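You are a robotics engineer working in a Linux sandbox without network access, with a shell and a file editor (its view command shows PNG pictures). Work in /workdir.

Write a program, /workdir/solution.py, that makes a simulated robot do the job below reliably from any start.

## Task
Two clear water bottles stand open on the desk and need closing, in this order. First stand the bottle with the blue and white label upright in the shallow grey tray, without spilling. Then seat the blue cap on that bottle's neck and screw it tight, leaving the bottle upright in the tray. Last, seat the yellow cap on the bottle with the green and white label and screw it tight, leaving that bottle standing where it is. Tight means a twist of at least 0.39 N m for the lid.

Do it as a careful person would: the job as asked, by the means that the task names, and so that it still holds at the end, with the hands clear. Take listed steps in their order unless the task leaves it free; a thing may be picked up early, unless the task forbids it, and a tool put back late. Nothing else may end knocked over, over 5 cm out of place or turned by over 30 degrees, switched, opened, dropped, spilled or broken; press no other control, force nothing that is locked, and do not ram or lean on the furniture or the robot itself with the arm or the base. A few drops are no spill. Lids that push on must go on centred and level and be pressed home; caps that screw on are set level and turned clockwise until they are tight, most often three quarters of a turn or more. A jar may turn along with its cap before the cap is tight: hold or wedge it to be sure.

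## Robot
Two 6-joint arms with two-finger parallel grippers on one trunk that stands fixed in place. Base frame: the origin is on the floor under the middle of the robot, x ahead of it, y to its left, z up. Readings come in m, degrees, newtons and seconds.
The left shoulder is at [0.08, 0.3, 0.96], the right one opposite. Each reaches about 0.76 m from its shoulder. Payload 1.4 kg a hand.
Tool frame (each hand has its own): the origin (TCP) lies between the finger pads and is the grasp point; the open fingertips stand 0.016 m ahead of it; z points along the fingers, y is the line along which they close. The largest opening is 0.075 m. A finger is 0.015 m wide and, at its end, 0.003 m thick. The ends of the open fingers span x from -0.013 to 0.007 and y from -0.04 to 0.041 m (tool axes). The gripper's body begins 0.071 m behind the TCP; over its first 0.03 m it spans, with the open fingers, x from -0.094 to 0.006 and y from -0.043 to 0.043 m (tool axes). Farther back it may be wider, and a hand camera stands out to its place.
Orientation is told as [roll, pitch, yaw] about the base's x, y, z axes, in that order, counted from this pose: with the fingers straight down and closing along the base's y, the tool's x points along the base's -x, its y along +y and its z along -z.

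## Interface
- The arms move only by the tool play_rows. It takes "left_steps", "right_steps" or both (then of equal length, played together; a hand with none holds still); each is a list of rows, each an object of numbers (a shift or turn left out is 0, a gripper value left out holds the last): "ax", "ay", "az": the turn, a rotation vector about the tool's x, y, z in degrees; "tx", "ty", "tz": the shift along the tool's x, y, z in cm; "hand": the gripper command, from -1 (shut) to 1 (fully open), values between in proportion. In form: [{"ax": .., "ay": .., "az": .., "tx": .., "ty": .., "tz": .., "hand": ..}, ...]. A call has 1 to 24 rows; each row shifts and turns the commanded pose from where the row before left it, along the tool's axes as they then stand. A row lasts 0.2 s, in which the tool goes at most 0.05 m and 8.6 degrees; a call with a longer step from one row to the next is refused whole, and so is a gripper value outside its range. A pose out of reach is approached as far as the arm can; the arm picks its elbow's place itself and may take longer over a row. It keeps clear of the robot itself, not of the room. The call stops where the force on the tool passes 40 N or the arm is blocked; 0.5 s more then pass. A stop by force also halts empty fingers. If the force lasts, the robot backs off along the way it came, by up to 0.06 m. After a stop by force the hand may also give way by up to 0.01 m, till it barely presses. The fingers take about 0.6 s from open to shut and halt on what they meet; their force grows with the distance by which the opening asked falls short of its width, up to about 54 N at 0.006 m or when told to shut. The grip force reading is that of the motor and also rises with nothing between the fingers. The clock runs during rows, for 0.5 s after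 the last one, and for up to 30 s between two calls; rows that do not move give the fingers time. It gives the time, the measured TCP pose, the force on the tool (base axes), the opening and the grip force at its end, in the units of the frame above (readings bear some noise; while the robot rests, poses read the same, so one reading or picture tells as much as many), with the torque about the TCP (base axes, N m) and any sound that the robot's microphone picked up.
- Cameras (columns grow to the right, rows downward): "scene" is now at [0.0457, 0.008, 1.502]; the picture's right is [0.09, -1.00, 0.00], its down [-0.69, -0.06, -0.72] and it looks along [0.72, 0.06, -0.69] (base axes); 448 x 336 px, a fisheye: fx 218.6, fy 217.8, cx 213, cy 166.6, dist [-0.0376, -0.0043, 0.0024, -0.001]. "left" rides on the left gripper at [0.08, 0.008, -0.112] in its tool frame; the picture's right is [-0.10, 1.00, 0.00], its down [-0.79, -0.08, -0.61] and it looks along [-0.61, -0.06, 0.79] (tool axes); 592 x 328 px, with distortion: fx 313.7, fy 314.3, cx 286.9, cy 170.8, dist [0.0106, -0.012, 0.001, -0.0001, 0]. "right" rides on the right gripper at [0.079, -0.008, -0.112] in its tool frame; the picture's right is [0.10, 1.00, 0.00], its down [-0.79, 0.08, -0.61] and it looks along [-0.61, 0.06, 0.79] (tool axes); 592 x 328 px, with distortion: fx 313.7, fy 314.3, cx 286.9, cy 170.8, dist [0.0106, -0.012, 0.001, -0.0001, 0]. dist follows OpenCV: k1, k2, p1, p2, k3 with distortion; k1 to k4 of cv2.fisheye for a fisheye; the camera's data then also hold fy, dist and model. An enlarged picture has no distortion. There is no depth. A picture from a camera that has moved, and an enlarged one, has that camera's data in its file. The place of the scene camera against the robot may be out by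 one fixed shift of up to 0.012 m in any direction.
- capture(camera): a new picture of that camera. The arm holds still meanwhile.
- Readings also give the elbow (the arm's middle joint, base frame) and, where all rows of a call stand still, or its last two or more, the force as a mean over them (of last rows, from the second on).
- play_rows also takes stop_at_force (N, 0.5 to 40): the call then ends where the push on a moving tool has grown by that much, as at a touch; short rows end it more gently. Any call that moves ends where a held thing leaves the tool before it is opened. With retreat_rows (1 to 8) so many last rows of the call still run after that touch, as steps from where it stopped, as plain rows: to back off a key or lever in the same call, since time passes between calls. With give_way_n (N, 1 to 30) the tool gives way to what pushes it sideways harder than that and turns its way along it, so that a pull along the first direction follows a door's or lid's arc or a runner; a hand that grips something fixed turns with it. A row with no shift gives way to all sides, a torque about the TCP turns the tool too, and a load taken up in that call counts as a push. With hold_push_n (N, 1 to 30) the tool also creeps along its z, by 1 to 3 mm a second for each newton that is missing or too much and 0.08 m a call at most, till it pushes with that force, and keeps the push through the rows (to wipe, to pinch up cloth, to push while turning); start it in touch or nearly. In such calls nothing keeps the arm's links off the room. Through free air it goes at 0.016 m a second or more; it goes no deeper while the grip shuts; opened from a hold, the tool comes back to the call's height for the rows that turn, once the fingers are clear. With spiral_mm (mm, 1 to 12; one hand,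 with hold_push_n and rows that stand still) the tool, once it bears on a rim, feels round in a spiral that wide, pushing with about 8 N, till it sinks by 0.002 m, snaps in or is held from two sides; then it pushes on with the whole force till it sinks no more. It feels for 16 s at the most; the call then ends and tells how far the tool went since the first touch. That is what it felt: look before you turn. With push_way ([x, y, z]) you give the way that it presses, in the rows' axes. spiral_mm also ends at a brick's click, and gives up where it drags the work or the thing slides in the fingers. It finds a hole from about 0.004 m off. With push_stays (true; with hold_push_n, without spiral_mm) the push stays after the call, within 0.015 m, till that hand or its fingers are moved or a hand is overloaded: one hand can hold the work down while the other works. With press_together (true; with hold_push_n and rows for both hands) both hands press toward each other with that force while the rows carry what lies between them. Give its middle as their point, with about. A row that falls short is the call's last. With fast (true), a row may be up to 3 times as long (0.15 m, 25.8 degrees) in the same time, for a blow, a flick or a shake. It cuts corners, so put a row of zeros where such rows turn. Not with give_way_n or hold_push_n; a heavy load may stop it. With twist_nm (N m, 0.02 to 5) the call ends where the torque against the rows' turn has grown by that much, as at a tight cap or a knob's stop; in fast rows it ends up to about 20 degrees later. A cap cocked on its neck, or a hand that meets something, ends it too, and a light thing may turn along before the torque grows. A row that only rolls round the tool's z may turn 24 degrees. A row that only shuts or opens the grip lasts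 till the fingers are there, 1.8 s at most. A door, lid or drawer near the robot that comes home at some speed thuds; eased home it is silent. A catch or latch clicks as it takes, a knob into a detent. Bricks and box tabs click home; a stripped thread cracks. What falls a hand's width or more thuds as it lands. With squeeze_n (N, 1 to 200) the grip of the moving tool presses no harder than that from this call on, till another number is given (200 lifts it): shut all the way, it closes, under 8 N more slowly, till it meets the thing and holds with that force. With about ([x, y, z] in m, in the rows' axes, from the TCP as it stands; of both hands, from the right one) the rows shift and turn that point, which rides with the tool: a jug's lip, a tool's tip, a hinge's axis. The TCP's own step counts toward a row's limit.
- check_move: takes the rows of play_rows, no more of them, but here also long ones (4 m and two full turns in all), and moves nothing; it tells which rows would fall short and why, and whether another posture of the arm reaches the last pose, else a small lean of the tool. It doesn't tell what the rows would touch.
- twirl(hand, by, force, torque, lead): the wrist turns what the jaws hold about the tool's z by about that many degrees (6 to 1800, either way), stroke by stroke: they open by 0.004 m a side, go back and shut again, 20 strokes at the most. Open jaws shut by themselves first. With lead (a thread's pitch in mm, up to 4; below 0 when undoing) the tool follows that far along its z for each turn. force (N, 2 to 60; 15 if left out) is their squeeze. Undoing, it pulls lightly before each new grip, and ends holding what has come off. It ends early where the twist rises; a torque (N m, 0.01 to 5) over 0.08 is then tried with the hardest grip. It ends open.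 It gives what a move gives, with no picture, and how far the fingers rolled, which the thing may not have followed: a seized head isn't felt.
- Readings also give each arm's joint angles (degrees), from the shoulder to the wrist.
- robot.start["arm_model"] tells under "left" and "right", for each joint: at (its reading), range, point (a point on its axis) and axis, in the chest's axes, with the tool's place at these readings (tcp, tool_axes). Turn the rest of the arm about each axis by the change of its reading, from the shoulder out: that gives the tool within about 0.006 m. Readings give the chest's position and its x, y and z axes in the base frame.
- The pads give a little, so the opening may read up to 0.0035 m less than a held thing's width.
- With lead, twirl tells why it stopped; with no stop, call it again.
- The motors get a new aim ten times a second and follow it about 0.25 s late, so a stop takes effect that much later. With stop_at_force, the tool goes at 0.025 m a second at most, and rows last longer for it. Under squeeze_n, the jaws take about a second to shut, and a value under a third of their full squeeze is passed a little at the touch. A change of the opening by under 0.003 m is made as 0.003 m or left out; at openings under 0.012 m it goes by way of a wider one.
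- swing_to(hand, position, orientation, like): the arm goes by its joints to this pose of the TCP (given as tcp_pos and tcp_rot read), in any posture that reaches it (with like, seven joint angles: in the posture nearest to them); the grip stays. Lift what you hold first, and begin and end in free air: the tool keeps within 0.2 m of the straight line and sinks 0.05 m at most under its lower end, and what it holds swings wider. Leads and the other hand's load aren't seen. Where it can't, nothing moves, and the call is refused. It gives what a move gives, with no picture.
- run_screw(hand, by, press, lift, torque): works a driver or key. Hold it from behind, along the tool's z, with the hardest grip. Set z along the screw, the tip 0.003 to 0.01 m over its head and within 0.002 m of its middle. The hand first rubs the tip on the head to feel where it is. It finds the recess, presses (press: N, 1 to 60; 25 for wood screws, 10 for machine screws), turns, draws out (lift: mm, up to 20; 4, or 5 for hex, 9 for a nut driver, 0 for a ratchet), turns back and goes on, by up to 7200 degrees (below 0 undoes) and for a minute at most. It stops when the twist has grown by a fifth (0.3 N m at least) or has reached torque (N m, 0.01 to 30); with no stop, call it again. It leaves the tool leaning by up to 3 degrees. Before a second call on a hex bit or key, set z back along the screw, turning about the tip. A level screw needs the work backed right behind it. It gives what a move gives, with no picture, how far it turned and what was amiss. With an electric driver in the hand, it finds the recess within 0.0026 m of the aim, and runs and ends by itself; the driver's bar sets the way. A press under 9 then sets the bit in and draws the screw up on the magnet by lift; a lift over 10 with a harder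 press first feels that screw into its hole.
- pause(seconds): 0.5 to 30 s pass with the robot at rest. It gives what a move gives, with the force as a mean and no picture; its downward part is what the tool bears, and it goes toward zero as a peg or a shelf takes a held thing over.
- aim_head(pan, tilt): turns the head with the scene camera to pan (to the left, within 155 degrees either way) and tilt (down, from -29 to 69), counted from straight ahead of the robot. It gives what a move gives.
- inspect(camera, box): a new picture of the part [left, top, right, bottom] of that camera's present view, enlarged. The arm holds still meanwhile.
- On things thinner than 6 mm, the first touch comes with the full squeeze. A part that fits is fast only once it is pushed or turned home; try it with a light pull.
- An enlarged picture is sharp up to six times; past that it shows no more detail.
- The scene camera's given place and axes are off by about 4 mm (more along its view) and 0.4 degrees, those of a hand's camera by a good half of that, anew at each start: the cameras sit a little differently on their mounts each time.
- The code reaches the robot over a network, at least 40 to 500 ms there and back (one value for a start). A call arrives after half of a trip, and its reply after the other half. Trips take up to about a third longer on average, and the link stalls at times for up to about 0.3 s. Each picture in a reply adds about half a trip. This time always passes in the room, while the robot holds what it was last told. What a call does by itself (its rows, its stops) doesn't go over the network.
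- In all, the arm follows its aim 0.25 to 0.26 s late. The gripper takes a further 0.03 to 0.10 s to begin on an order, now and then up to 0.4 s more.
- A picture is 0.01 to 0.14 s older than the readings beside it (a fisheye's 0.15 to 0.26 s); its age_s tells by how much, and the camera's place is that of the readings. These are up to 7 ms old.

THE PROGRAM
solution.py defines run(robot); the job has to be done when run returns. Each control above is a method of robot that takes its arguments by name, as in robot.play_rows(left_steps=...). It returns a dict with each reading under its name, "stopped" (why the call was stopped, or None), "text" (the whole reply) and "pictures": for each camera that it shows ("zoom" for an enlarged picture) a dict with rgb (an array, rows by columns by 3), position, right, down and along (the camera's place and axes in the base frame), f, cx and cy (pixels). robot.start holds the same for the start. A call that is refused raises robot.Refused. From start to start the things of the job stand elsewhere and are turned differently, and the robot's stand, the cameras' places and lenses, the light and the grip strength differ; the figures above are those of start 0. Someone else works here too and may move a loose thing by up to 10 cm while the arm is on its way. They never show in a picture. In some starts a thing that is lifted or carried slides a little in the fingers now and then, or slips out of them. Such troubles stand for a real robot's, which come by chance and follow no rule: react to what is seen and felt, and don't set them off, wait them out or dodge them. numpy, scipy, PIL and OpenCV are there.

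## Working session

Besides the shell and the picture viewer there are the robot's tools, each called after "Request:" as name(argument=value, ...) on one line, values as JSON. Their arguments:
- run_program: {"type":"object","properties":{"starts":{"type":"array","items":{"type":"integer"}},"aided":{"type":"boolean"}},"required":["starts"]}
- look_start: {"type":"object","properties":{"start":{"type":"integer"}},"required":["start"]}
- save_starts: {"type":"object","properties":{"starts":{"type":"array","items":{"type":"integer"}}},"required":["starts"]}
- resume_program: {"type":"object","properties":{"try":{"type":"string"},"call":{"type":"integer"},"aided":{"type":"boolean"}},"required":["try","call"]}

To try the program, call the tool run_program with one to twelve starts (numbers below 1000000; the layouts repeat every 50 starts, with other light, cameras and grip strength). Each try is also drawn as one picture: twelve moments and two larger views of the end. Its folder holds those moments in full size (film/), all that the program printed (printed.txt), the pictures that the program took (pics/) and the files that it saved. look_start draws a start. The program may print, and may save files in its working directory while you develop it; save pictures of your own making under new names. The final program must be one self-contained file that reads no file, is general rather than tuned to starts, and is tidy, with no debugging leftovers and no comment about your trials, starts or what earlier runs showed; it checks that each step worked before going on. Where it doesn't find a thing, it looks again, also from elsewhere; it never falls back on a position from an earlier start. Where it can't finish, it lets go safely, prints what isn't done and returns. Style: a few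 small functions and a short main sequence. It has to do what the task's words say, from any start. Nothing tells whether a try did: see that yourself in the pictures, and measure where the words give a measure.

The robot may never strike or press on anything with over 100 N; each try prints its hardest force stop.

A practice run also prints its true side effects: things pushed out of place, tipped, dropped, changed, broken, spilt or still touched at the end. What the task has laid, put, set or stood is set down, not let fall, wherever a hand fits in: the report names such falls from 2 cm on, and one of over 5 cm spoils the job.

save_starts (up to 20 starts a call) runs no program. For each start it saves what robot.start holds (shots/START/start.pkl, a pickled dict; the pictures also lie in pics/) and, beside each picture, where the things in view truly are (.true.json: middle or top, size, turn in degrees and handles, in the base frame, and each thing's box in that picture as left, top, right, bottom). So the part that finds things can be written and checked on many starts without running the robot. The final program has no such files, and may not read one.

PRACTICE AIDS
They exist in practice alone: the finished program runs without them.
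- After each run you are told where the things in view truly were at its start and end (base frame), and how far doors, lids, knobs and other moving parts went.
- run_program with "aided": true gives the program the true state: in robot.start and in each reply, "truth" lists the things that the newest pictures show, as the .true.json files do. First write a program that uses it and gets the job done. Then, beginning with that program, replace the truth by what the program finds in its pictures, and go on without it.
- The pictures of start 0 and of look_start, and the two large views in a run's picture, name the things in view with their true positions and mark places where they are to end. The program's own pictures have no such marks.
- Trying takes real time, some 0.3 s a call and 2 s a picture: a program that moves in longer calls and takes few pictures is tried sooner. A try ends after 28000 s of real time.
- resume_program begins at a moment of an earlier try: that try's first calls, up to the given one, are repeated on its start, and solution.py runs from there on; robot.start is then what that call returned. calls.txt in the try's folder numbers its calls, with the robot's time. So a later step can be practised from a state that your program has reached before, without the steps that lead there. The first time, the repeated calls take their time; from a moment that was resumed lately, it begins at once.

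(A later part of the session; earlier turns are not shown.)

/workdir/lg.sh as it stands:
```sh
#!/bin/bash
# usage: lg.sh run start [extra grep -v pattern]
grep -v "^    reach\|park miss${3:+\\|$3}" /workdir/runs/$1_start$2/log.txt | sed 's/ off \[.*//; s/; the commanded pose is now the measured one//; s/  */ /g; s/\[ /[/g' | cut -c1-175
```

Request:
run_program(starts=[16,66,216,55,63,69,70,71,74,78,61,64], aided=false)

```text
start 16: the program ran to its end; ended at 593 s after 331 calls; force stops 0; side effects: none; picture: runs/039_start16/film.png
truly, at the start (base frame, m): water bottle middle [0.469, 0.127, 0.866], turned 67.0 degrees; grey battery tray top [0.38, -0.16, 0.763], turned 0.0 degrees; water bottle middle [0.401, 0.251, 0.866], turned 144.0 degrees; lid middle [0.48, 0.23, 0.766], turned -90.0 degrees; lid middle [0.48, -0.24, 0.766], turned -90.0 degrees; servo dial middle [0.652, 0.32, 0.79], turned to 0.0 degrees (shut 0.0, open 180.0); grey battery tray middle [0.38, -0.16, 0.766], turned 0.0 degrees; yellow bell button middle [0.652, 0.273, 0.779], slid to -0.0 (shut 0.0, open 0.002); motor switch middle [0.643, 0.369, 0.782], slid to 0.0 (shut 0.0, open 0.012); experiment board middle [0.7, 0.31, 0.78], turned -87.0 degrees; transistor bag middle [0.607, 0.5, 0.765]; test button middle [0.626, 0.088, 0.78], slid to -0.0 (shut 0.0, open 0.002); yellow battery tester middle [0.645, 0.105, 0.774], turned -94.0 degrees; servo arm middle [0.755, 0.285, 0.798], turned to 0.0 degrees (shut 0.0, open 180.0); yellow propeller middle [0.75, 0.22, 0.806], turned to -0.0 degrees (shut 0.0, open 360.0); soldering iron middle [0.661, -0.205, 0.799], turned -90.0 degrees
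truly, at the end (base frame, m): water bottle middle [0.377, -0.17, 0.87], turned 41.0 degrees; water bottle middle [0.39, 0.26, 0.866], turned 154.0 degrees; lid middle [0.39, 0.26, 0.97], turned 3.0 degrees; lid middle [0.377, -0.17, 0.974], turned -60.0 degrees; grey battery tray middle [0.381, -0.164, 0.766], turned -1.0 degrees; motor switch middle [0.643, 0.369, 0.782], slid to 0.0 (shut 0.0, open 0.012); board power switch middle [0.641, 0.407, 0.782], slid to 0.0 (shut 0.0, open 0.012); servo dial middle [0.652, 0.32, 0.79], turned to 0.0 degrees (shut 0.0, open 180.0); transistor bag middle [0.607, 0.5, 0.765]
truly, parts that move: servo dial turns from 0 (shut) to 180 (open) degrees: 0 at the start, 0 to 0 on the way, 0 at the end; yellow bell button slides from 0 (shut) to 2 (open) mm: -0 at the start, -0 to -0 on the way, -0 at the end; motor switch slides from 0 (shut) to 12 (open) mm: 0 at the start, 0 to 0 on the way, 0 at the end; test button slides from 0 (shut) to 2 (open) mm: -0 at the start, -0 to -0 on the way, -0 at the end; servo arm turns from 0 (shut) to 180 (open) degrees: 0 at the start, 0 to 0 on the way, 0 at the end; yellow propeller turns from 0 (shut) to 360 (open) degrees: -0 at the start, -0 to -0 on the way, -0 at the end; kitchen scale tare button slides from 0 (shut) to 2 (open) mm: -0 at the start, -0 to -0 on the way, -0 at the end; top desk drawer slides from 0 (shut) to 360 (open) mm: 0 at the start, 0 to 0 on the way, 0 at the end
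all done

start 66: the program ran to its end; ended at 492 s after 334 calls; force stops 0; side effects: none; picture: runs/039_start66/film.png
truly, at the start (base frame, m): water bottle middle [0.469, 0.127, 0.866], turned 67.0 degrees; grey battery tray top [0.38, -0.16, 0.763], turned 0.0 degrees; water bottle middle [0.401, 0.251, 0.866], turned 144.0 degrees; lid middle [0.48, 0.23, 0.766], turned -90.0 degrees; lid middle [0.48, -0.24, 0.766], turned -90.0 degrees; grey battery tray middle [0.38, -0.16, 0.766], turned 0.0 degrees; servo dial middle [0.652, 0.32, 0.79], turned to 0.0 degrees (shut 0.0, open 180.0); motor switch middle [0.643, 0.369, 0.782], slid to 0.0 (shut 0.0, open 0.012); yellow bell button middle [0.652, 0.273, 0.779], slid to -0.0 (shut 0.0, open 0.002); experiment board middle [0.7, 0.31, 0.78], turned -87.0 degrees; transistor bag middle [0.607, 0.5, 0.765]; test button middle [0.626, 0.088, 0.78], slid to -0.0 (shut 0.0, open 0.002); servo arm middle [0.755, 0.285, 0.798], turned to 0.0 degrees (shut 0.0, open 180.0); yellow battery tester middle [0.645, 0.105, 0.774], turned -94.0 degrees; yellow propeller middle [0.75, 0.22, 0.806], turned to -0.0 degrees (shut 0.0, open 360.0); soldering iron middle [0.661, -0.205, 0.799], turned -90.0 degrees
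truly, at the end (base frame, m): water bottle middle [0.38, -0.168, 0.87], turned 46.0 degrees; water bottle middle [0.393, 0.258, 0.866], turned 144.0 degrees; lid middle [0.393, 0.258, 0.97], turned 160.0 degrees; lid middle [0.38, -0.168, 0.974], turned -64.0 degrees; grey battery tray middle [0.382, -0.163, 0.766], turned -1.0 degrees; motor switch middle [0.643, 0.369, 0.782], slid to 0.0 (shut 0.0, open 0.012); board power switch middle [0.641, 0.407, 0.782], slid to 0.0 (shut 0.0, open 0.012); servo dial middle [0.652, 0.32, 0.79], turned to 0.0 degrees (shut 0.0, open 180.0); transistor bag middle [0.607, 0.5, 0.765]
truly, parts that move: servo dial turns from 0 (shut) to 180 (open) degrees: 0 at the start, 0 to 0 on the way, 0 at the end; motor switch slides from 0 (shut) to 12 (open) mm: 0 at the start, 0 to 0 on the way, 0 at the end; yellow bell button slides from 0 (shut) to 2 (open) mm: -0 at the start, -0 to -0 on the way, -0 at the end; test button slides from 0 (shut) to 2 (open) mm: -0 at the start, -0 to -0 on the way, -0 at the end; servo arm turns from 0 (shut) to 180 (open) degrees: 0 at the start, 0 to 0 on the way, 0 at the end; yellow propeller turns from 0 (shut) to 360 (open) degrees: -0 at the start, -0 to -0 on the way, -0 at the end; kitchen scale tare button slides from 0 (shut) to 2 (open) mm: -0 at the start, -0 to -0 on the way, -0 at the end; top desk drawer slides from 0 (shut) to 360 (open) mm: 0 at the start, 0 to 0 on the way, 0 at the end
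all done

start 216: the program ran to its end; ended at 562 s after 398 calls; force stops 0; side effects: none; picture: runs/039_start216/film.png
truly, at the start (base frame, m): water bottle middle [0.469, 0.127, 0.866], turned 67.0 degrees; grey battery tray top [0.38, -0.16, 0.763], turned 0.0 degrees; water bottle middle [0.401, 0.251, 0.866], turned 144.0 degrees; lid middle [0.48, 0.23, 0.766], turned -90.0 degrees; lid middle [0.48, -0.24, 0.766], turned -90.0 degrees; grey battery tray middle [0.38, -0.16, 0.766], turned 0.0 degrees; servo dial middle [0.652, 0.32, 0.79], turned to 0.0 degrees (shut 0.0, open 180.0); yellow bell button middle [0.652, 0.273, 0.779], slid to -0.0 (shut 0.0, open 0.002); motor switch middle [0.643, 0.369, 0.782], slid to 0.0 (shut 0.0, open 0.012); tester contact spring middle [0.621, 0.132, 0.785], slid to -0.0 (shut 0.0, open 0.002); experiment board middle [0.7, 0.31, 0.78], turned -87.0 degrees; transistor bag middle [0.607, 0.5, 0.765]; test button middle [0.626, 0.088, 0.78], slid to -0.0 (shut 0.0, open 0.002); servo arm middle [0.755, 0.285, 0.798], turned to 0.0 degrees (shut 0.0, open 180.0); yellow battery tester middle [0.645, 0.105, 0.774], turned -94.0 degrees; yellow propeller middle [0.75, 0.22, 0.806], turned to -0.0 degrees (shut 0.0, open 360.0)
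truly, at the end (base frame, m): water bottle middle [0.38, -0.169, 0.87], turned 50.0 degrees; water bottle middle [0.394, 0.261, 0.866], turned 148.0 degrees; lid middle [0.394, 0.261, 0.97], turned -7.0 degrees; lid middle [0.38, -0.169, 0.974], turned -59.0 degrees; grey battery tray middle [0.382, -0.164, 0.766], turned 0.0 degrees; motor switch middle [0.643, 0.369, 0.782], slid to 0.0 (shut 0.0, open 0.012); board power switch middle [0.641, 0.407, 0.782], slid to 0.0 (shut 0.0, open 0.012); servo dial middle [0.652, 0.32, 0.79], turned to 0.0 degrees (shut 0.0, open 180.0); transistor bag middle [0.607, 0.5, 0.765]
truly, parts that move: servo dial turns from 0 (shut) to 180 (open) degrees: 0 at the start, 0 to 0 on the way, 0 at the end; yellow bell button slides from 0 (shut) to 2 (open) mm: -0 at the start, -0 to -0 on the way, -0 at the end; motor switch slides from 0 (shut) to 12 (open) mm: 0 at the start, 0 to 0 on the way, 0 at the end; tester contact spring slides from 0 (shut) to 2 (open) mm: -0 at the start, -0 to -0 on the way, -0 at the end; test button slides from 0 (shut) to 2 (open) mm: -0 at the start, -0 to -0 on the way, -0 at the end; servo arm turns from 0 (shut) to 180 (open) degrees: 0 at the start, 0 to 0 on the way, 0 at the end; yellow propeller turns from 0 (shut) to 360 (open) degrees: -0 at the start, -0 to -0 on the way, -0 at the end; kitchen scale tare button slides from 0 (shut) to 2 (open) mm: -0 at the start, -0 to -0 on the way, -0 at the end
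trouble: the right arm was stopped in row 5 (right hand): the held thing left the tool
trouble: the blue bottle slid in the fingers
all done

start 55: the program ran to its end; ended at 526 s after 311 calls; force stops 0; side effects: none; picture: runs/039_start55/film.png
truly, at the start (base frame, m): water bottle middle [0.519, 0.035, 0.866], turned 66.0 degrees; grey battery tray top [0.43, -0.16, 0.763], turned 0.0 degrees; water bottle middle [0.422, 0.062, 0.866], turned 104.0 degrees; lid middle [0.53, -0.24, 0.766], turned -90.0 degrees; grey battery tray middle [0.43, -0.16, 0.766], turned 0.0 degrees; lid middle [0.53, 0.23, 0.766], turned -90.0 degrees; yellow bell button middle [0.702, 0.273, 0.779], slid to -0.0 (shut 0.0, open 0.002); soldering iron middle [0.711, -0.205, 0.799], turned -90.0 degrees; green practice board middle [0.645, -0.085, 0.774], turned -90.0 degrees; steel board holder middle [0.645, -0.085, 0.767], turned -90.0 degrees; soldering iron rest middle [0.71, -0.19, 0.783], turned -90.0 degrees; transistor bag middle [0.657, 0.5, 0.765]; test button middle [0.676, 0.088, 0.78], slid to -0.0 (shut 0.0, open 0.002); yellow battery tester middle [0.695, 0.105, 0.774], turned -94.0 degrees; experiment board middle [0.75, 0.31, 0.78], turned -87.0 degrees; top desk drawer middle [0.535, -0.569, 0.618], slid to 0.0 (shut 0.0, open 0.36)
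truly, at the end (base frame, m): water bottle middle [0.435, -0.168, 0.87], turned 31.0 degrees; grey battery tray top [0.433, -0.163, 0.763], turned -1.0 degrees; water bottle middle [0.419, 0.064, 0.866], turned 112.0 degrees; lid middle [0.435, -0.168, 0.974], turned -54.0 degrees; lid middle [0.419, 0.064, 0.97], turned 2.0 degrees; grey battery tray middle [0.433, -0.163, 0.766], turned -1.0 degrees
truly, parts that move: yellow bell button slides from 0 (shut) to 2 (open) mm: -0 at the start, -0 to -0 on the way, -0 at the end; test button slides from 0 (shut) to 2 (open) mm: -0 at the start, -0 to -0 on the way, -0 at the end; top desk drawer slides from 0 (shut) to 360 (open) mm: 0 at the start, 0 to 0 on the way, 0 at the end; kitchen scale tare button slides from 0 (shut) to 2 (open) mm: -0 at the start, -0 to -0 on the way, -0 at the end; yellow propeller turns from 0 (shut) to 360 (open) degrees: -0 at the start, -0 to -0 on the way, -0 at the end; servo dial turns from 0 (shut) to 180 (open) degrees: 0 at the start, 0 to 0 on the way, 0 at the end; second bay contact spring slides from 0 (shut) to 2 (open) mm: -0 at the start, -0 to -0 on the way, -0 at the end; first bay contact spring slides from 0 (shut) to 2 (open) mm: -0 at the start, -0 to -0 on the way, -0 at the end
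all done

start 63: the program ran to its end; ended at 517 s after 316 calls; force stops 0; side effects: none; picture: runs/039_start63/film.png
truly, at the start (base frame, m): water bottle middle [0.512, -0.049, 0.866], turned 171.0 degrees; grey battery tray top [0.38, -0.21, 0.763], turned 0.0 degrees; water bottle middle [0.355, 0.204, 0.866], turned -16.0 degrees; lid middle [0.48, -0.29, 0.766], turned -90.0 degrees; grey battery tray middle [0.38, -0.21, 0.766], turned 0.0 degrees; lid middle [0.48, 0.18, 0.766], turned -90.0 degrees; motor switch middle [0.643, 0.319, 0.782], slid to 0.0 (shut 0.0, open 0.012); board power switch middle [0.641, 0.357, 0.782], slid to 0.0 (shut 0.0, open 0.012); servo dial middle [0.652, 0.27, 0.79], turned to 0.0 degrees (shut 0.0, open 180.0); soldering iron middle [0.661, -0.255, 0.799], turned -90.0 degrees; green practice board middle [0.595, -0.135, 0.774], turned -90.0 degrees; steel board holder middle [0.595, -0.135, 0.767], turned -90.0 degrees; yellow bell button middle [0.652, 0.223, 0.779], slid to -0.0 (shut 0.0, open 0.002); transistor bag middle [0.607, 0.45, 0.765]; soldering iron rest middle [0.66, -0.24, 0.783], turned -90.0 degrees; experiment board middle [0.7, 0.26, 0.78], turned -87.0 degrees
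truly, at the end (base frame, m): water bottle middle [0.384, -0.22, 0.87], turned 68.0 degrees; water bottle middle [0.348, 0.21, 0.866], turned -11.0 degrees; lid middle [0.348, 0.21, 0.97], turned 105.0 degrees; lid middle [0.384, -0.22, 0.974], turned -61.0 degrees; grey battery tray middle [0.382, -0.214, 0.766], turned -1.0 degrees; transistor bag middle [0.607, 0.45, 0.765]; board power switch middle [0.641, 0.357, 0.782], slid to 0.0 (shut 0.0, open 0.012); motor switch middle [0.643, 0.319, 0.782], slid to 0.0 (shut 0.0, open 0.012); servo dial middle [0.652, 0.27, 0.79], turned to 0.0 degrees (shut 0.0, open 180.0); soldering iron middle [0.661, -0.255, 0.799], turned -90.0 degrees
truly, parts that move: motor switch slides from 0 (shut) to 12 (open) mm: 0 at the start, 0 to 0 on the way, 0 at the end; board power switch slides from 0 (shut) to 12 (open) mm: 0 at the start, 0 to 0 on the way, 0 at the end; servo dial turns from 0 (shut) to 180 (open) degrees: 0 at the start, 0 to 0 on the way, 0 at the end; yellow bell button slides from 0 (shut) to 2 (open) mm: -0 at the start, -0 to -0 on the way, -0 at the end; kitchen scale tare button slides from 0 (shut) to 2 (open) mm: -0 at the start, -0 to -0 on the way, -0 at the end; top desk drawer slides from 0 (shut) to 360 (open) mm: 0 at the start, 0 to 0 on the way, 0 at the end; test button slides from 0 (shut) to 2 (open) mm: -0 at the start, -0 to -0 on the way, -0 at the end; tester contact spring slides from 0 (shut) to 2 (open) mm: -0 at the start, -0 to -0 on the way, -0 at the end
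all done

start 69: the program ran to its end; ended at 479 s after 304 calls; force stops 0; side effects: none; picture: runs/039_start69/film.png
truly, at the start (base frame, m): water bottle middle [0.551, -0.043, 0.866], turned 34.0 degrees; grey battery tray top [0.43, -0.16, 0.763], turned 0.0 degrees; water bottle middle [0.517, 0.146, 0.866], turned 69.0 degrees; lid middle [0.53, -0.24, 0.766], turned -90.0 degrees; grey battery tray middle [0.43, -0.16, 0.766], turned 0.0 degrees; lid middle [0.53, 0.23, 0.766], turned -90.0 degrees; soldering iron middle [0.711, -0.205, 0.799], turned -90.0 degrees; green practice board middle [0.645, -0.085, 0.774], turned -90.0 degrees; transistor bag middle [0.657, 0.5, 0.765]; steel board holder middle [0.645, -0.085, 0.767], turned -90.0 degrees; soldering iron rest middle [0.71, -0.19, 0.783], turned -90.0 degrees; experiment board middle [0.75, 0.31, 0.78], turned -87.0 degrees; yellow battery tester middle [0.695, 0.105, 0.774], turned -94.0 degrees; top desk drawer middle [0.535, -0.569, 0.618], slid to 0.0 (shut 0.0, open 0.36); empty white reel middle [0.585, -0.645, 0.772], turned -70.0 degrees; blue nine volt battery middle [0.797, 0.411, 0.801], turned -87.0 degrees
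truly, at the end (base frame, m): water bottle middle [0.434, -0.17, 0.87], turned 21.0 degrees; water bottle middle [0.514, 0.152, 0.866], turned 65.0 degrees; lid middle [0.434, -0.17, 0.974], turned -52.0 degrees; lid middle [0.514, 0.152, 0.97], turned 94.0 degrees; grey battery tray middle [0.431, -0.165, 0.766], turned -1.0 degrees
truly, parts that move: top desk drawer slides from 0 (shut) to 360 (open) mm: 0 at the start, 0 to 0 on the way, 0 at the end; first bay contact spring slides from 0 (shut) to 2 (open) mm: -0 at the start, -0 to -0 on the way, -0 at the end; yellow propeller turns from 0 (shut) to 360 (open) degrees: -0 at the start, -0 to -0 on the way, -0 at the end; second bay contact spring slides from 0 (shut) to 2 (open) mm: -0 at the start, -0 to -0 on the way, -0 at the end; tester contact spring slides from 0 (shut) to 2 (open) mm: -0 at the start, -0 to -0 on the way, -0 at the end; enter key slides from 0 (shut) to 2 (open) mm: -0 at the start, -0 to -0 on the way, -0 at the end; test button slides from 0 (shut) to 2 (open) mm: -0 at the start, -0 to -0 on the way, -0 at the end; servo arm turns from 0 (shut) to 180 (open) degrees: 0 at the start, 0 to 0 on the way, 0 at the end
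all done

start 70: the program ran to its end; ended at 563 s after 364 calls; force stops 0; side effects: none; picture: runs/039_start70/film.png
truly, at the start (base frame, m): water bottle middle [0.606, -0.034, 0.866], turned 142.0 degrees; grey battery tray top [0.48, -0.21, 0.763], turned 0.0 degrees; water bottle middle [0.5, 0.018, 0.866], turned -45.0 degrees; grey battery tray middle [0.48, -0.21, 0.766], turned 0.0 degrees; lid middle [0.58, -0.29, 0.766], turned -90.0 degrees; green practice board middle [0.695, -0.135, 0.774], turned -90.0 degrees; steel board holder middle [0.695, -0.135, 0.767], turned -90.0 degrees; servo dial middle [0.752, 0.27, 0.79], turned to 0.0 degrees (shut 0.0, open 180.0); soldering iron middle [0.761, -0.255, 0.799], turned -90.0 degrees; yellow bell button middle [0.752, 0.223, 0.779], slid to -0.0 (shut 0.0, open 0.002); soldering iron rest middle [0.76, -0.24, 0.783], turned -90.0 degrees; experiment board middle [0.8, 0.26, 0.78], turned -87.0 degrees; yellow battery tester middle [0.745, 0.055, 0.774], turned -94.0 degrees
truly, at the end (base frame, m): water bottle middle [0.491, -0.219, 0.87], turned 111.0 degrees; grey battery tray top [0.482, -0.214, 0.763], turned -1.0 degrees; water bottle middle [0.502, 0.021, 0.866], turned -40.0 degrees; lid middle [0.491, -0.219, 0.974], turned -19.0 degrees; grey battery tray middle [0.482, -0.214, 0.766], turned -1.0 degrees; lid middle [0.502, 0.021, 0.97], turned 3.0 degrees
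truly, parts that move: servo dial turns from 0 (shut) to 180 (open) degrees: 0 at the start, 0 to 0 on the way, 0 at the end; yellow bell button slides from 0 (shut) to 2 (open) mm: -0 at the start, -0 to -0 on the way, -0 at the end; yellow propeller turns from 0 (shut) to 360 (open) degrees: -0 at the start, -0 to -0 on the way, -0 at the end; servo arm turns from 0 (shut) to 180 (open) degrees: 0 at the start, 0 to 0 on the way, 0 at the end; second bay contact spring slides from 0 (shut) to 2 (open) mm: -0 at the start, -0 to -0 on the way, -0 at the end; top desk drawer slides from 0 (shut) to 360 (open) mm: 0 at the start, 0 to 0 on the way, 0 at the end; kitchen scale tare button slides from 0 (shut) to 2 (open) mm: -0 at the start, -0 to -0 on the way, -0 at the end; first bay contact spring slides from 0 (shut) to 2 (open) mm: -0 at the start, -0 to -0 on the way, -0 at the end
trouble: the blue cap is not over the neck
all done

start 71: the program ran to its end; ended at 657 s after 441 calls; force stops 0; side effects: none; picture: runs/039_start71/film.png
truly, at the start (base frame, m): water bottle middle [0.58, 0.105, 0.866], turned 59.0 degrees; grey battery tray top [0.48, -0.16, 0.763], turned 0.0 degrees; water bottle middle [0.44, 0.163, 0.866], turned 63.0 degrees; grey battery tray middle [0.48, -0.16, 0.766], turned 0.0 degrees; lid middle [0.58, -0.24, 0.766], turned -90.0 degrees; lid middle [0.58, 0.23, 0.766], turned -90.0 degrees; soldering iron middle [0.761, -0.205, 0.799], turned -90.0 degrees; green practice board middle [0.695, -0.085, 0.774], turned -90.0 degrees; steel board holder middle [0.695, -0.085, 0.767], turned -90.0 degrees; soldering iron rest middle [0.76, -0.19, 0.783], turned -90.0 degrees; test button middle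 [0.726, 0.088, 0.78], slid to -0.0 (shut 0.0, open 0.002); yellow battery tester middle [0.745, 0.105, 0.774], turned -94.0 degrees; experiment board middle [0.8, 0.31, 0.78], turned -87.0 degrees; top desk drawer middle [0.585, -0.569, 0.618], slid to 0.0 (shut 0.0, open 0.36); empty white reel middle [0.635, -0.645, 0.772], turned -70.0 degrees
truly, at the end (base frame, m): water bottle middle [0.482, -0.162, 0.87], turned 51.0 degrees; water bottle middle [0.433, 0.17, 0.866], turned 69.0 degrees; lid middle [0.433, 0.17, 0.97], turned 38.0 degrees; lid middle [0.482, -0.162, 0.974], turned -20.0 degrees; grey battery tray middle [0.481, -0.161, 0.766], turned 0.0 degrees
truly, parts that move: test button slides from 0 (shut) to 2 (open) mm: -0 at the start, -0 to -0 on the way, -0 at the end; top desk drawer slides from 0 (shut) to 360 (open) mm: 0 at the start, 0 to 0 on the way, 0 at the end; yellow bell button slides from 0 (shut) to 2 (open) mm: -0 at the start, -0 to -0 on the way, -0 at the end; yellow propeller turns from 0 (shut) to 360 (open) degrees: -0 at the start, -0 to -0 on the way, -0 at the end; servo dial turns from 0 (shut) to 180 (open) degrees: 0 at the start, 0 to 0 on the way, 0 at the end; tester contact spring slides from 0 (shut) to 2 (open) mm: -0 at the start, -0 to -0 on the way, -0 at the end; motor switch slides from 0 (shut) to 12 (open) mm: 0 at the start, 0 to 0 on the way, 0 at the end; board power switch slides from 0 (shut) to 12 (open) mm: 0 at the start, 0 to 0 on the way, 0 at the end
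trouble: the blue bottle slid in the fingers
trouble: the blue bottle slid in the fingers
trouble: the blue bottle slid in the fingers
all done

start 74: the program ran to its end; ended at 696 s after 373 calls; force stops 0; side effects: none; picture: runs/039_start74/film.png
truly, at the start (base frame, m): water bottle middle [0.565, 0.019, 0.866], turned -64.0 degrees; grey battery tray top [0.43, -0.16, 0.763], turned 0.0 degrees; water bottle middle [0.401, 0.19, 0.866], turned 3.0 degrees; lid middle [0.53, -0.24, 0.766], turned -90.0 degrees; grey battery tray middle [0.43, -0.16, 0.766], turned 0.0 degrees; lid middle [0.53, 0.23, 0.766], turned -90.0 degrees; motor switch middle [0.693, 0.369, 0.782], slid to 0.0 (shut 0.0, open 0.012); yellow bell button middle [0.702, 0.273, 0.779], slid to -0.0 (shut 0.0, open 0.002); soldering iron middle [0.711, -0.205, 0.799], turned -90.0 degrees; green practice board middle [0.645, -0.085, 0.774], turned -90.0 degrees; steel board holder middle [0.645, -0.085, 0.767], turned -90.0 degrees; soldering iron rest middle [0.71, -0.19, 0.783], turned -90.0 degrees; transistor bag middle [0.657, 0.5, 0.765]; test button middle [0.676, 0.088, 0.78], slid to -0.0 (shut 0.0, open 0.002); yellow battery tester middle [0.695, 0.105, 0.774], turned -94.0 degrees; experiment board middle [0.75, 0.31, 0.78], turned -87.0 degrees
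truly, at the end (base frame, m): water bottle middle [0.437, -0.168, 0.87], turned -70.0 degrees; grey battery tray top [0.432, -0.163, 0.763], turned 0.0 degrees; water bottle middle [0.396, 0.2, 0.866], turned 4.0 degrees; lid middle [0.396, 0.2, 0.97], turned 91.0 degrees; lid middle [0.437, -0.168, 0.974], turned -54.0 degrees; grey battery tray middle [0.432, -0.163, 0.766], turned 0.0 degrees
truly, parts that move: motor switch slides from 0 (shut) to 12 (open) mm: 0 at the start, 0 to 0 on the way, 0 at the end; yellow bell button slides from 0 (shut) to 2 (open) mm: -0 at the start, -0 to -0 on the way, -0 at the end; test button slides from 0 (shut) to 2 (open) mm: -0 at the start, -0 to -0 on the way, -0 at the end; top desk drawer slides from 0 (shut) to 360 (open) mm: 0 at the start, 0 to 0 on the way, 0 at the end; kitchen scale tare button slides from 0 (shut) to 2 (open) mm: -0 at the start, -0 to -0 on the way, -0 at the end; yellow propeller turns from 0 (shut) to 360 (open) degrees: -0 at the start, -0 to -0 on the way, -0 at the end; servo dial turns from 0 (shut) to 180 (open) degrees: 0 at the start, 0 to 0 on the way, 0 at the end; first bay contact spring slides from 0 (shut) to 2 (open) mm: -0 at the start, -0 to -0 on the way, -0 at the end
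all done

start 78: the program ran to its end; ended at 546 s after 390 calls; force stops 0; side effects: none; picture: runs/039_start78/film.png
truly, at the start (base frame, m): water bottle middle [0.585, 0.027, 0.866], turned 62.0 degrees; grey battery tray top [0.48, -0.11, 0.763], turned 0.0 degrees; water bottle middle [0.469, 0.058, 0.866], turned 48.0 degrees; lid middle [0.58, 0.28, 0.766], turned -90.0 degrees; grey battery tray middle [0.48, -0.11, 0.766], turned 0.0 degrees; test button middle [0.726, 0.138, 0.78], slid to -0.0 (shut 0.0, open 0.002); soldering iron middle [0.761, -0.155, 0.799], turned -90.0 degrees; yellow battery tester middle [0.745, 0.155, 0.774], turned -94.0 degrees; top desk drawer middle [0.585, -0.519, 0.618], slid to 0.0 (shut 0.0, open 0.36); empty white reel middle [0.635, -0.595, 0.772], turned -70.0 degrees; soldering iron rest middle [0.76, -0.14, 0.783], turned -90.0 degrees; green practice board middle [0.695, -0.035, 0.774], turned -90.0 degrees; steel board holder middle [0.695, -0.035, 0.767], turned -90.0 degrees; transistor bag middle [0.707, 0.55, 0.765]; experiment board middle [0.8, 0.36, 0.78], turned -87.0 degrees
truly, at the end (base frame, m): water bottle middle [0.498, -0.112, 0.87], turned 55.0 degrees; grey battery tray top [0.483, -0.112, 0.763], turned 0.0 degrees; water bottle middle [0.465, 0.061, 0.866], turned 63.0 degrees; lid middle [0.498, -0.112, 0.974], turned 12.0 degrees; lid middle [0.465, 0.061, 0.97], turned -18.0 degrees; grey battery tray middle [0.483, -0.112, 0.766], turned 0.0 degrees
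truly, parts that move: test button slides from 0 (shut) to 2 (open) mm: -0 at the start, -0 to -0 on the way, -0 at the end; top desk drawer slides from 0 (shut) to 360 (open) mm: 0 at the start, 0 to 0 on the way, 0 at the end; second bay contact spring slides from 0 (shut) to 2 (open) mm: -0 at the start, -0 to -0 on the way, -0 at the end; first bay contact spring slides from 0 (shut) to 2 (open) mm: -0 at the start, -0 to -0 on the way, -0 at the end; yellow bell button slides from 0 (shut) to 2 (open) mm: -0 at the start, -0 to -0 on the way, -0 at the end; yellow propeller turns from 0 (shut) to 360 (open) degrees: -0 at the start, -0 to -0 on the way, -0 at the end; tester contact spring slides from 0 (shut) to 2 (open) mm: -0 at the start, -0 to -0 on the way, -0 at the end; servo dial turns from 0 (shut) to 180 (open) degrees: 0 at the start, 0 to 0 on the way, 0 at the end
trouble: the right arm was stopped in row 8 (right hand): the held thing left the tool
trouble: the blue bottle and the tray are not where they should be
all done

start 61: the program ran to its end; ended at 426 s after 278 calls; force stops 0; side effects: none; picture: runs/039_start61/film.png
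truly, at the start (base frame, m): water bottle middle [0.481, -0.023, 0.866], turned -4.0 degrees; grey battery tray top [0.43, -0.11, 0.763], turned 0.0 degrees; water bottle middle [0.433, 0.071, 0.866], turned -39.0 degrees; lid middle [0.53, 0.28, 0.766], turned -90.0 degrees; lid middle [0.53, -0.19, 0.766], turned -90.0 degrees; grey battery tray middle [0.43, -0.11, 0.766], turned 0.0 degrees; test button middle [0.676, 0.138, 0.78], slid to -0.0 (shut 0.0, open 0.002); soldering iron middle [0.711, -0.155, 0.799], turned -90.0 degrees; yellow battery tester middle [0.695, 0.155, 0.774], turned -94.0 degrees; empty white reel middle [0.585, -0.595, 0.772], turned -70.0 degrees; top desk drawer middle [0.535, -0.519, 0.618], slid to 0.0 (shut 0.0, open 0.36); soldering iron rest middle [0.71, -0.14, 0.783], turned -90.0 degrees; experiment board middle [0.75, 0.36, 0.78], turned -87.0 degrees; transistor bag middle [0.657, 0.55, 0.765]; green practice board middle [0.645, -0.035, 0.774], turned -90.0 degrees; steel board holder middle [0.645, -0.035, 0.767], turned -90.0 degrees
truly, at the end (base frame, m): water bottle middle [0.434, -0.117, 0.87], turned -23.0 degrees; water bottle middle [0.428, 0.08, 0.866], turned -38.0 degrees; lid middle [0.434, -0.117, 0.974], turned -58.0 degrees; lid middle [0.428, 0.08, 0.97], turned -13.0 degrees; grey battery tray middle [0.434, -0.113, 0.766], turned -1.0 degrees
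truly, parts that move: test button slides from 0 (shut) to 2 (open) mm: -0 at the start, -0 to -0 on the way, -0 at the end; top desk drawer slides from 0 (shut) to 360 (open) mm: 0 at the start, 0 to 0 on the way, 0 at the end; first bay contact spring slides from 0 (shut) to 2 (open) mm: -0 at the start, -0 to -0 on the way, -0 at the end; yellow bell button slides from 0 (shut) to 2 (open) mm: -0 at the start, -0 to -0 on the way, -0 at the end; yellow propeller turns from 0 (shut) to 360 (open) degrees: -0 at the start, -0 to -0 on the way, -0 at the end; second bay contact spring slides from 0 (shut) to 2 (open) mm: -0 at the start, -0 to -0 on the way, -0 at the end; tester contact spring slides from 0 (shut) to 2 (open) mm: -0 at the start, -0 to -0 on the way, -0 at the end; motor switch slides from 0 (shut) to 12 (open) mm: 0 at the start, 0 to 0 on the way, 0 at the end
all done

start 64: the program ran to its end; ended at 438 s after 293 calls; force stops 0; side effects: none; picture: runs/039_start64/film.png
truly, at the start (base frame, m): water bottle middle [0.459, 0.002, 0.866], turned 50.0 degrees; grey battery tray top [0.43, -0.11, 0.763], turned 0.0 degrees; water bottle middle [0.377, 0.14, 0.866], turned 104.0 degrees; lid middle [0.53, 0.28, 0.766], turned -90.0 degrees; grey battery tray middle [0.43, -0.11, 0.766], turned 0.0 degrees; test button middle [0.676, 0.138, 0.78], slid to -0.0 (shut 0.0, open 0.002); soldering iron middle [0.711, -0.155, 0.799], turned -90.0 degrees; yellow battery tester middle [0.695, 0.155, 0.774], turned -94.0 degrees; soldering iron rest middle [0.71, -0.14, 0.783], turned -90.0 degrees; empty white reel middle [0.585, -0.595, 0.772], turned -70.0 degrees; top desk drawer middle [0.535, -0.519, 0.618],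 slid to 0.0 (shut 0.0, open 0.36); green practice board middle [0.645, -0.035, 0.774], turned -90.0 degrees; experiment board middle [0.75, 0.36, 0.78], turned -87.0 degrees; steel board holder middle [0.645, -0.035, 0.767], turned -90.0 degrees; transistor bag middle [0.657, 0.55, 0.765]; kitchen scale middle [0.76, -0.47, 0.769], turned -90.0 degrees
truly, at the end (base frame, m): water bottle middle [0.438, -0.112, 0.87], turned 30.0 degrees; grey battery tray top [0.433, -0.11, 0.763], turned 0.0 degrees; water bottle middle [0.369, 0.146, 0.866], turned 113.0 degrees; lid middle [0.369, 0.146, 0.97], turned -2.0 degrees; lid middle [0.438, -0.112, 0.974], turned -57.0 degrees; grey battery tray middle [0.433, -0.11, 0.766], turned 0.0 degrees
truly, parts that move: test button slides from 0 (shut) to 2 (open) mm: -0 at the start, -0 to -0 on the way, -0 at the end; top desk drawer slides from 0 (shut) to 360 (open) mm: 0 at the start, 0 to 0 on the way, 0 at the end; yellow bell button slides from 0 (shut) to 2 (open) mm: -0 at the start, -0 to -0 on the way, -0 at the end; yellow propeller turns from 0 (shut) to 360 (open) degrees: -0 at the start, -0 to -0 on the way, -0 at the end; servo dial turns from 0 (shut) to 180 (open) degrees: 0 at the start, 0 to 0 on the way, 0 at the end; second bay contact spring slides from 0 (shut) to 2 (open) mm: -0 at the start, -0 to -0 on the way, -0 at the end; first bay contact spring slides from 0 (shut) to 2 (open) mm: -0 at the start, -0 to -0 on the way, -0 at the end; tester contact spring slides from 0 (shut) to 2 (open) mm: -0 at the start, -0 to -0 on the way, -0 at the end
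all done
```

```bash
cd /workdir; echo == 70; ./lg.sh 039 70 "stops so far" | awk '/close plan/{c++} c>=1' | awk '{print} /TROUBLE/{exit}' ; echo == 78;  ./lg.sh 039 78 "stops so far" | awk '{print} /close plan/{exit}' | grep -v "route\|mount"
```

```text
== 70
close plan 0.0427 0 0 (90, 0.13)
pick plan right 0.0208 50 35
 route right 25 [191.2 30. 30. ]
 see cap [79] [-7.9 13. -6.6] [-0.1 2.1] [0.65 0.85 0.48] tool [2.9 14.4 80.1]
 see cap [82] [-0.3 0.5 2.5] [-0.7 1.1] [0.72 0.86 0.53] tool [-0.5 0.9 36. ]
 touch [-0.7 0.2 -0.4] [0.7 -0.2 -6.6]
 see cap [90] [0. -0. -0.] [-0.6 0.9] [0.71 0.73 0.28] tool [0.6 -0.7 12.5]
 route right 21 [33.4 33.4 49. ]
 route left 39 [338.1 35.8 46.2]
 see bottle [98] [-2.5 12.9 -9.8] [2.6 2.2] [0.55 0.6 0.2 0.2 0.21] tool [-4.1 11.2 90.2]
 see bottle [100] [0.7 0.1 1.4] [0.6 0.2] [0.62 0.53 0.27 0.11 0.1 ] tool [7.5 1. 58.5]
 width 0.0619 miss [-0.7 -0.2 -0.1]
 route right 3 [40.4 40.4 40.4]
 see ring [106] [-0.9 -7. 7.1] [-1.6 -0.2] [0.68 0.69 0.71] tool [3.8 -56.5 64.6]
 see ring [108] [0.7 -2.8 -2.1] [-0.9 -0.4] [0.73 0.73 0.77] tool [22.6 -3.6 43. ]
 see cap [109] [-1.2 1.6 -0. ] [-0.3 0.6] [0.8 0.52 0.37] tool [0.7 1.3 12.5]
 landed 981.0 [0. -0.1 -6. ]
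 gap [119] left/down [0.8 13.8] cap [-0.2 0.2 0. ] [-1.4 -0.4] [0.77 0.43 0.33] [0.79 0.77 0.54] z 974.9 miss [-4. -3.4 -7.7]
 pulled 3.0
 gap [123] left/down [-0.1 12.9] cap [-0.2 -1.3 0. ] [-2.1 -0.3] [0.86 0.48 0.39] [0.78 0.77 0.63] z 977.8 miss [-0.6 -1. 13. ]
 see cap [127] [0.5 -2.4 -0.7] [-0.9 -0. ] [0.85 0.66 0.67] tool [2. -3.1 11.4]
 stroke 49 False 0.0304
 see cap [133] [1.6 0.8 -1. ] [-0.9 -0.8] [0.83 0.67 0.6 ] tool [0.9 -0.6 13. ]
 stroke 50 False 0.0304
 see cap [140] [0.7 0.8 -0.6] [-0.7 -0.8] [0.85 0.59 0.65] tool [-2.1 -1. 11.7]
 stroke 49 False 0.0305
 see cap [146] [-0.8 -0.5 0.1] [-1.3 -0.2] [0.86 0.64 0.7 ] tool [0.9 -1.7 10.4]
 stroke 49 False 0.0304
 see cap [152] [-0.7 -1. -0.9] [-0.6 -0.8] [0.85 0.66 0.65] tool [1. -1.5 11.5]
 [159] play_rows stopped in row 9 (right hand): the torque grew by the amount asked
 stroke 25 True 0.0302
 see cap [163] [0.5 0.6 -6.7] [4. 4.] [0.8 0.26 0.56] tool [0.8 0.8 16.1]
 [168] play_rows stopped in row 3 (right hand): the torque grew by the amount asked
 stroke 1 True 0.0302
 gap [169] left/down [-0.3 6.5] cap [0.6 -0.6 0.3] [2.5 3.9] [0.79 0.36 0.26] [0.04 -0.01 0.4 ] z 965.5 miss [-0. 0. 0.]
 route right 19 [25.5 25.5 171.3]
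 route left 31 [40. 40. 328.8]
TROUBLE the blue cap is not over the neck
== 78
 find blue [589.6 21.8 849.5] [-0.5 0.5] [0.33 0.54 0.4 0.74 0.59]
 find cap blue [589.5 -195.6 766.2] [0.79 0.91 0.73]
 find green [473.4 52.3 849.5] [-0.4 0.3] [0.34 0.38 0.35 0.65 0.42]
 find cap yellow [584.4 274. 766.2] [0.65 0.74 0.61]
 find tray 0 [488.9 -116.2 760. ] [1. 0.006 0. ] [0.92 0.9 0.87 0.94]
 placed [100.7 138. 0. ]
carry plan 0.0403 right 55.0 (80, 0.11) [48.5 -35.4 0. ]
 see bottle [21] [-6.4 8.4 0.4] [-5.8 0.2] [0.42 0.43 0.43 0.1 0.19] tool [-18. 9. 107.7]
 see bottle [24] [-0.2 2.9 5.3] [-1.1 -0.6] [0.51 0.36 0.43 0.1 0.23] tool [5.3 1.5 59.8]
 width 0.0633 miss [1.5 0.3 3.5]
 [32] play_rows stopped in row 8 (right hand): the held thing left the tool
TROUBLE the right arm was stopped in row 8 (right hand): the held thing left the tool
 find blue [589.3 21.8 849.5] [-0.4 0.5] [0.34 0.54 0.39 0.75 0.59]
 find cap blue [589.4 -195.6 766.2] [0.79 0.91 0.73]
 find green [473.4 52.3 849.5] [-0.4 0.3] [0.34 0.38 0.35 0.65 0.43]
 find cap yellow [584.4 274. 766.2] [0.65 0.74 0.6 ]
 find tray 0 [488.9 -116.2 760. ] [1. 0.006 0. ] [0.92 0.9 0.87 0.94]
 placed [100.4 138. 0. ]
carry plan 0.04 right 55.0 (80, 0.11) [48.5 -35.3 0. ]
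 see bottle [52] [-6.1 7.9 0.1] [-5.8 0.5] [0.41 0.42 0.39 0.12 0.22] tool [-16.4 11.1 108.2]
 see bottle [58] [-0.4 4.5 5.3] [-1. -1.3] [0.52 0.4 0.36 0.1 0.23] tool [5.7 1.5 61.2]
 width 0.0619 miss [0.5 -0.6 2.3]
 slide -2.5 0.61 miss [-1.1 -3.2 5.2] 0.0619
 slide -2.5 0.49 miss [-1.7 -3.3 2.5] 0.0619
 slide 3.5 0.54 miss [-0.7 -2.8 3.9] 0.0616
 slide 3.0 0.53 miss [-1.9 -2.2 3.1] 0.0616
 slide 3.5 0.54 miss [-2. -3.1 2.4] 0.0616
 slide 3.5 0.55 miss [-1.8 -2. 0.8] 0.0616
 over: tray [1.5 -0.1 0. ] [0.25 0.88 0.87 0.53] bottle [-9.4 7.1 -5.7] [6.7 -1.6] [0.01 0.38 0.67 0.7 0.65]
 slide 3.5 0.57 miss [-1.7 -1.8 1.2] 0.0616
 slide 3.5 0.55 miss [-3.5 0. 0.4] 0.0616
 slide 3.5 0.52 miss [-2.7 -1.2 2.5] 0.0616
 slide 3.5 0.5 miss [-0.9 -2.8 1.5] 0.0616
 slide 3.5 0.51 miss [-0.7 -3.2 -0.1] 0.0616
 slide 3.5 0.53 miss [2.4 -2.2 2.2] 0.0616
TROUBLE the blue bottle and the tray are not where they should be
 find blue [589.6 28.7 849.5] [-0.5 0.5] [0.27 0.47 0.37 0.75 0.58]
 find cap blue [589.4 -195.6 766.2] [0.79 0.91 0.73]
 find green [473.4 52.3 849.5] [-0.4 0.3] [0.34 0.38 0.35 0.65 0.43]
 find cap yellow [584.4 274. 766.2] [0.65 0.74 0.61]
 find tray 0 [488.9 -116.2 760. ] [1. 0.006 0. ] [0.92 0.9 0.87 0.94]
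 placed [100.8 144.9 0. ]
carry plan 0.0368 right 55.0 (80, 0.11) [49.3 -34.3 0. ]
 see bottle [112] [-6.3 8.8 0.6] [-5.9 0.2] [0.43 0.42 0.35 0.12 0.24] tool [-16.9 11. 106.4]
 see bottle [118] [0.1 2.4 4.3] [-0.8 -0.7] [0.51 0.35 0.43 0.1 0.22] tool [7.8 0.9 59.6]
 width 0.0616 miss [-0.2 -0. -1. ]
 slide -0.5 0.6 miss [0. -0.9 1.4] 0.0616
 slide -0.5 0.57 miss [-0.4 0.2 3. ] 0.0616
 slide 0.0 0.6 miss [1.8 -1.3 3.1] 0.0616
 slide 0.0 0.6 miss [1.2 -1.6 3.1] 0.0616
 slide 0.0 0.64 miss [1.7 -1.1 -0.1] 0.0616
 slide 0.0 0.63 miss [2.6 -0.6 -0.6] 0.0616
 over: tray [1.1 0. 0. ] [0.26 0.89 0.87 0.5 ] bottle [-0.3 4.9 1.4] [-0.4 1.1] [0.26 0.13 0.47 0.77 0.6 ]
 over: tray [1.7 -0. 0. ] [0.2 0.87 0.87 0.42] bottle [-0.2 7. 1. ] [0.1 0.5] [0.27 0.16 0.35 0.77 0.56]
 find blue [499. -114.3 849.5] [-0. 0.3] [0.33 0.49 0.36 0.74 0.56]
 find cap blue [589.5 -195.6 766.2] [0.79 0.91 0.72]
 find green [473.4 52.3 849.5] [-0.5 0.3] [0.34 0.38 0.35 0.63 0.41]
 find cap yellow [584.4 274. 766.2] [0.65 0.74 0.61]
 find tray 0 [489.6 -116.2 760. ] [1. 0.003 0. ] [0.19 0.89 0.87 0.78]
 placed [9.3 1.9 0. ]
 find blue [498.9 -114.3 849.5] [-0. 0.3] [0.33 0.48 0.36 0.74 0.56]
 find cap blue [589.5 -195.6 766.2] [0.79 0.91 0.73]
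 find green [473.4 52.3 849.5] [-0.5 0.3] [0.34 0.38 0.35 0.63 0.41]
 find cap yellow [584.4 274. 766.2] [0.65 0.74 0.6 ]
close plan 0.0392 20 25 (90, 0.13)
```

```bash
cd /workdir; echo == 216;  ./lg.sh 039 216 "stops so far" | awk '{print} /close plan/{exit}' | grep -v "route\|mount\|find cap\|find green"; cat dev/pick.py; cat dev/v0.py
```

```text
== 216
 find blue [463.3 123. 849.5] [0.3 0.2] [0.33 0.46 0.21 0.7 0.57]
 find tray 0 [377.8 -166.8 760. ] [1. 0.002 0. ] [0.94 0.85 0.83 0.93]
 placed [85.5 289.8 0. ]
carry plan 0.0466 right 45.0 (75, 0.1) [0. -0. 0.]
 see bottle [21] [5.7 -4.2 -10.6] [4.9 0.2] [0.71 0.74 0.36 0.23 0.26] tool [-2.8 -4.7 98.1]
 see bottle [27] [0.6 -0.3 0.1] [1.1 0.3] [0.55 0.67 0.39 0.17 0.33] tool [-5.6 -0.4 55.3]
 width 0.063 miss [-1. -0.7 -2. ]
 slide 0.5 0.62 miss [1.3 -0.4 1.7] 0.063
 [33] play_rows stopped in row 5 (right hand): the held thing left the tool
TROUBLE the right arm was stopped in row 5 (right hand): the held thing left the tool
 find blue [462. 121.6 849.5] [0.2 0.2] [0.33 0.46 0.22 0.71 0.57]
 find tray 0 [377.8 -166.8 760. ] [1. 0.002 0. ] [0.94 0.85 0.83 0.93]
 placed [84.2 288.4 0. ]
carry plan 0.0466 right 45.0 (75, 0.1) [0. 0. 0.]
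 see bottle [52] [5.5 -4.6 -10.6] [4.9 0.3] [0.73 0.72 0.33 0.25 0.26] tool [-4.3 -5.2 97.3]
 see bottle [55] [0.5 0.5 0.3] [1.2 -0. ] [0.6 0.68 0.39 0.17 0.37] tool [-4.4 -0.2 56.1]
 width 0.0622 miss [-0.9 -1.3 0. ]
 slide -6.0 0.3 miss [-3.1 -4.5 -20.6] 0.0609
TROUBLE the blue bottle slid in the fingers
 find blue [457.1 119.2 849.5] [0.3 0.2] [0.32 0.45 0.18 0.72 0.56]
 find tray 0 [377.8 -166.8 760. ] [1. 0.002 0. ] [0.94 0.85 0.83 0.93]
 placed [79.3 286. 0. ]
carry plan 0.0466 right 44.99999999999999 (75, 0.1) [0. 0. 0.]
 see bottle [82] [5.7 -4.3 -10.5] [5. 0.2] [0.72 0.74 0.41 0.23 0.25] tool [-2.9 -5.1 96.8]
 see bottle [84] [1.2 0.6 0.7] [1.1 0.1] [0.6 0.67 0.33 0.17 0.3 ] tool [-3.4 -0.6 56. ]
 width 0.0619 miss [-1.3 -0.8 -2.5]
 slide 2.0 0.49 miss [1.6 0. 0.9] 0.0619
 slide 2.0 0.48 miss [1.9 0.6 1. ] 0.0619
 slide 2.0 0.51 miss [2.2 0.2 0.9] 0.0619
 slide 2.0 0.53 miss [4. 0.4 0.5] 0.0619
 slide 2.5 0.64 miss [3.1 0.4 -0. ] 0.0615
 slide 2.5 0.65 miss [2.3 0.3 -0.3] 0.0615
 slide 2.5 0.63 miss [3.7 0.6 1.1] 0.0615
 slide 2.5 0.62 miss [3.5 -0.1 1.1] 0.0615
 slide 2.5 0.61 miss [3.3 -1. 0.4] 0.0615
 over: tray [0.3 -0. 0. ] [0.49 0.77 0.84 0.35] bottle [-0.7 -4.8 3.3] [-0.3 0.3] [0.17 0.22 0.66 0.65 0.42]
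 over: tray [0.1 -0. 0. ] [0.42 0.81 0.83 0.42] bottle [-0.5 -5.8 3.6] [-0.1 0.2] [0.17 0.25 0.6 0.69 0.44]
 find blue [517.5 -222.7 849.5] [2. 2.5] [0.1 0.02 0.01 0.46 0.5 ]
 find blue [381.6 -167.3 849.5] [0.3 -0.2] [0.25 0.42 0.2 0.64 0.35]
 find tray 0 [378.6 -166.4 760. ] [1. -0.002 0. ] [0.43 0.8 0.84 0.53]
 placed [3. -0.9 0. ]
 find blue [517.5 -222.6 849.5] [2. 2.5] [0.09 0.02 0.01 0.47 0.5 ]
 find blue [381.6 -167.4 849.5] [0.3 -0.2] [0.25 0.42 0.2 0.64 0.35]
close plan 0.0438 0 -5 (90, 0.13)
# usage: pick.py run:idx,idx ... -> m.png
exec(open('/workdir/dev/v0.py').read())
ims=[]; W=400
for a in sys.argv[1:]:
    if a.isdigit(): W=int(a); continue
    r,ns=a.split(':'); L=load(glob.glob('/workdir/runs/'+r)[0])
    for n in ns.split(','):
        e=[e for e in L if e['n']==int(n)][0]; im=e['pic']['rgb'][:,:,::-1]; im=cv2.resize(im,None,fx=W/im.shape[1],fy=W/im.shape[1],interpolation=cv2.INTER_AREA)
        cv2.putText(im,f'{r[-7:]}:{n}',(3,14),0,.45,(0,255,255),1); ims.append(im)
sheet(ims,min(len(ims),1600//W))
import pickle,glob,sys,time
from functools import partial
from scipy.optimize import minimize
sys.path.insert(0,'/workdir/dev')
for f in sorted(glob.glob('/workdir/src/[a-z]_*.py')): exec(open(f).read())
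np.set_printoptions(precision=4,suppress=True,linewidth=200)
def load(r): return pickle.load(open(r+'/log.pkl','rb'))
def tagged(L,t): return [e for e in L if e['tag']==t]
def truefoot(e,k): return np.r_[sorted([t['centre'][:2] for t in e['truth'] if t['name']=='water bottle'],key=lambda p:p[1])[k],DESK]
def near(e,name,p): return min([t for t in e['truth'] if t['name']==name and 'centre' in t],key=lambda t:np.linalg.norm(np.array(t['centre'])-p))
def readpose(r,h): return np.array(r[h+'_tcp_pos']),Rotation.from_euler('xyz',r[h+'_tcp_rot'],degrees=True).as_matrix()@FINGERS_DOWN
def draw(pic,items,sc=1):
    view=View(pic); im=cv2.resize(pic['rgb'][:,:,::-1],None,fx=sc,fy=sc,interpolation=cv2.INTER_CUBIC)
    for shape,p,up in items:
        s=unit(np.cross(up,view.position-p)); F=np.array([np.cross(s,up),s,up])
        for _,a,b in shape:
            for q in view.pixels(p+(a+b)/2@F): cv2.circle(im,tuple(np.round((q+.5)*sc-.5).astype(int).tolist()),1,(0,0,255),-1)
    return im
def crop(im,c,w,h):
    im=cv2.copyMakeBorder(im,h,h,w,w,0); x,y=np.clip(np.round(c).astype(int),0,[im.shape[1]-2*w,im.shape[0]-2*h]); return im[y+h//2:y+h//2+h,x+w//2:x+w//2+w]
def sheet(ims,cols,out='m.png'):
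    h=max(i.shape[0] for i in ims);w=max(i.shape[1] for i in ims)
    W=np.zeros((h*((len(ims)+cols-1)//cols),w*cols,3),np.uint8)
    for k,i in enumerate(ims): W[h*(k//cols):h*(k//cols)+i.shape[0],w*(k%cols):w*(k%cols)+i.shape[1]]=i
    cv2.imwrite('/workdir/'+out,W)
```

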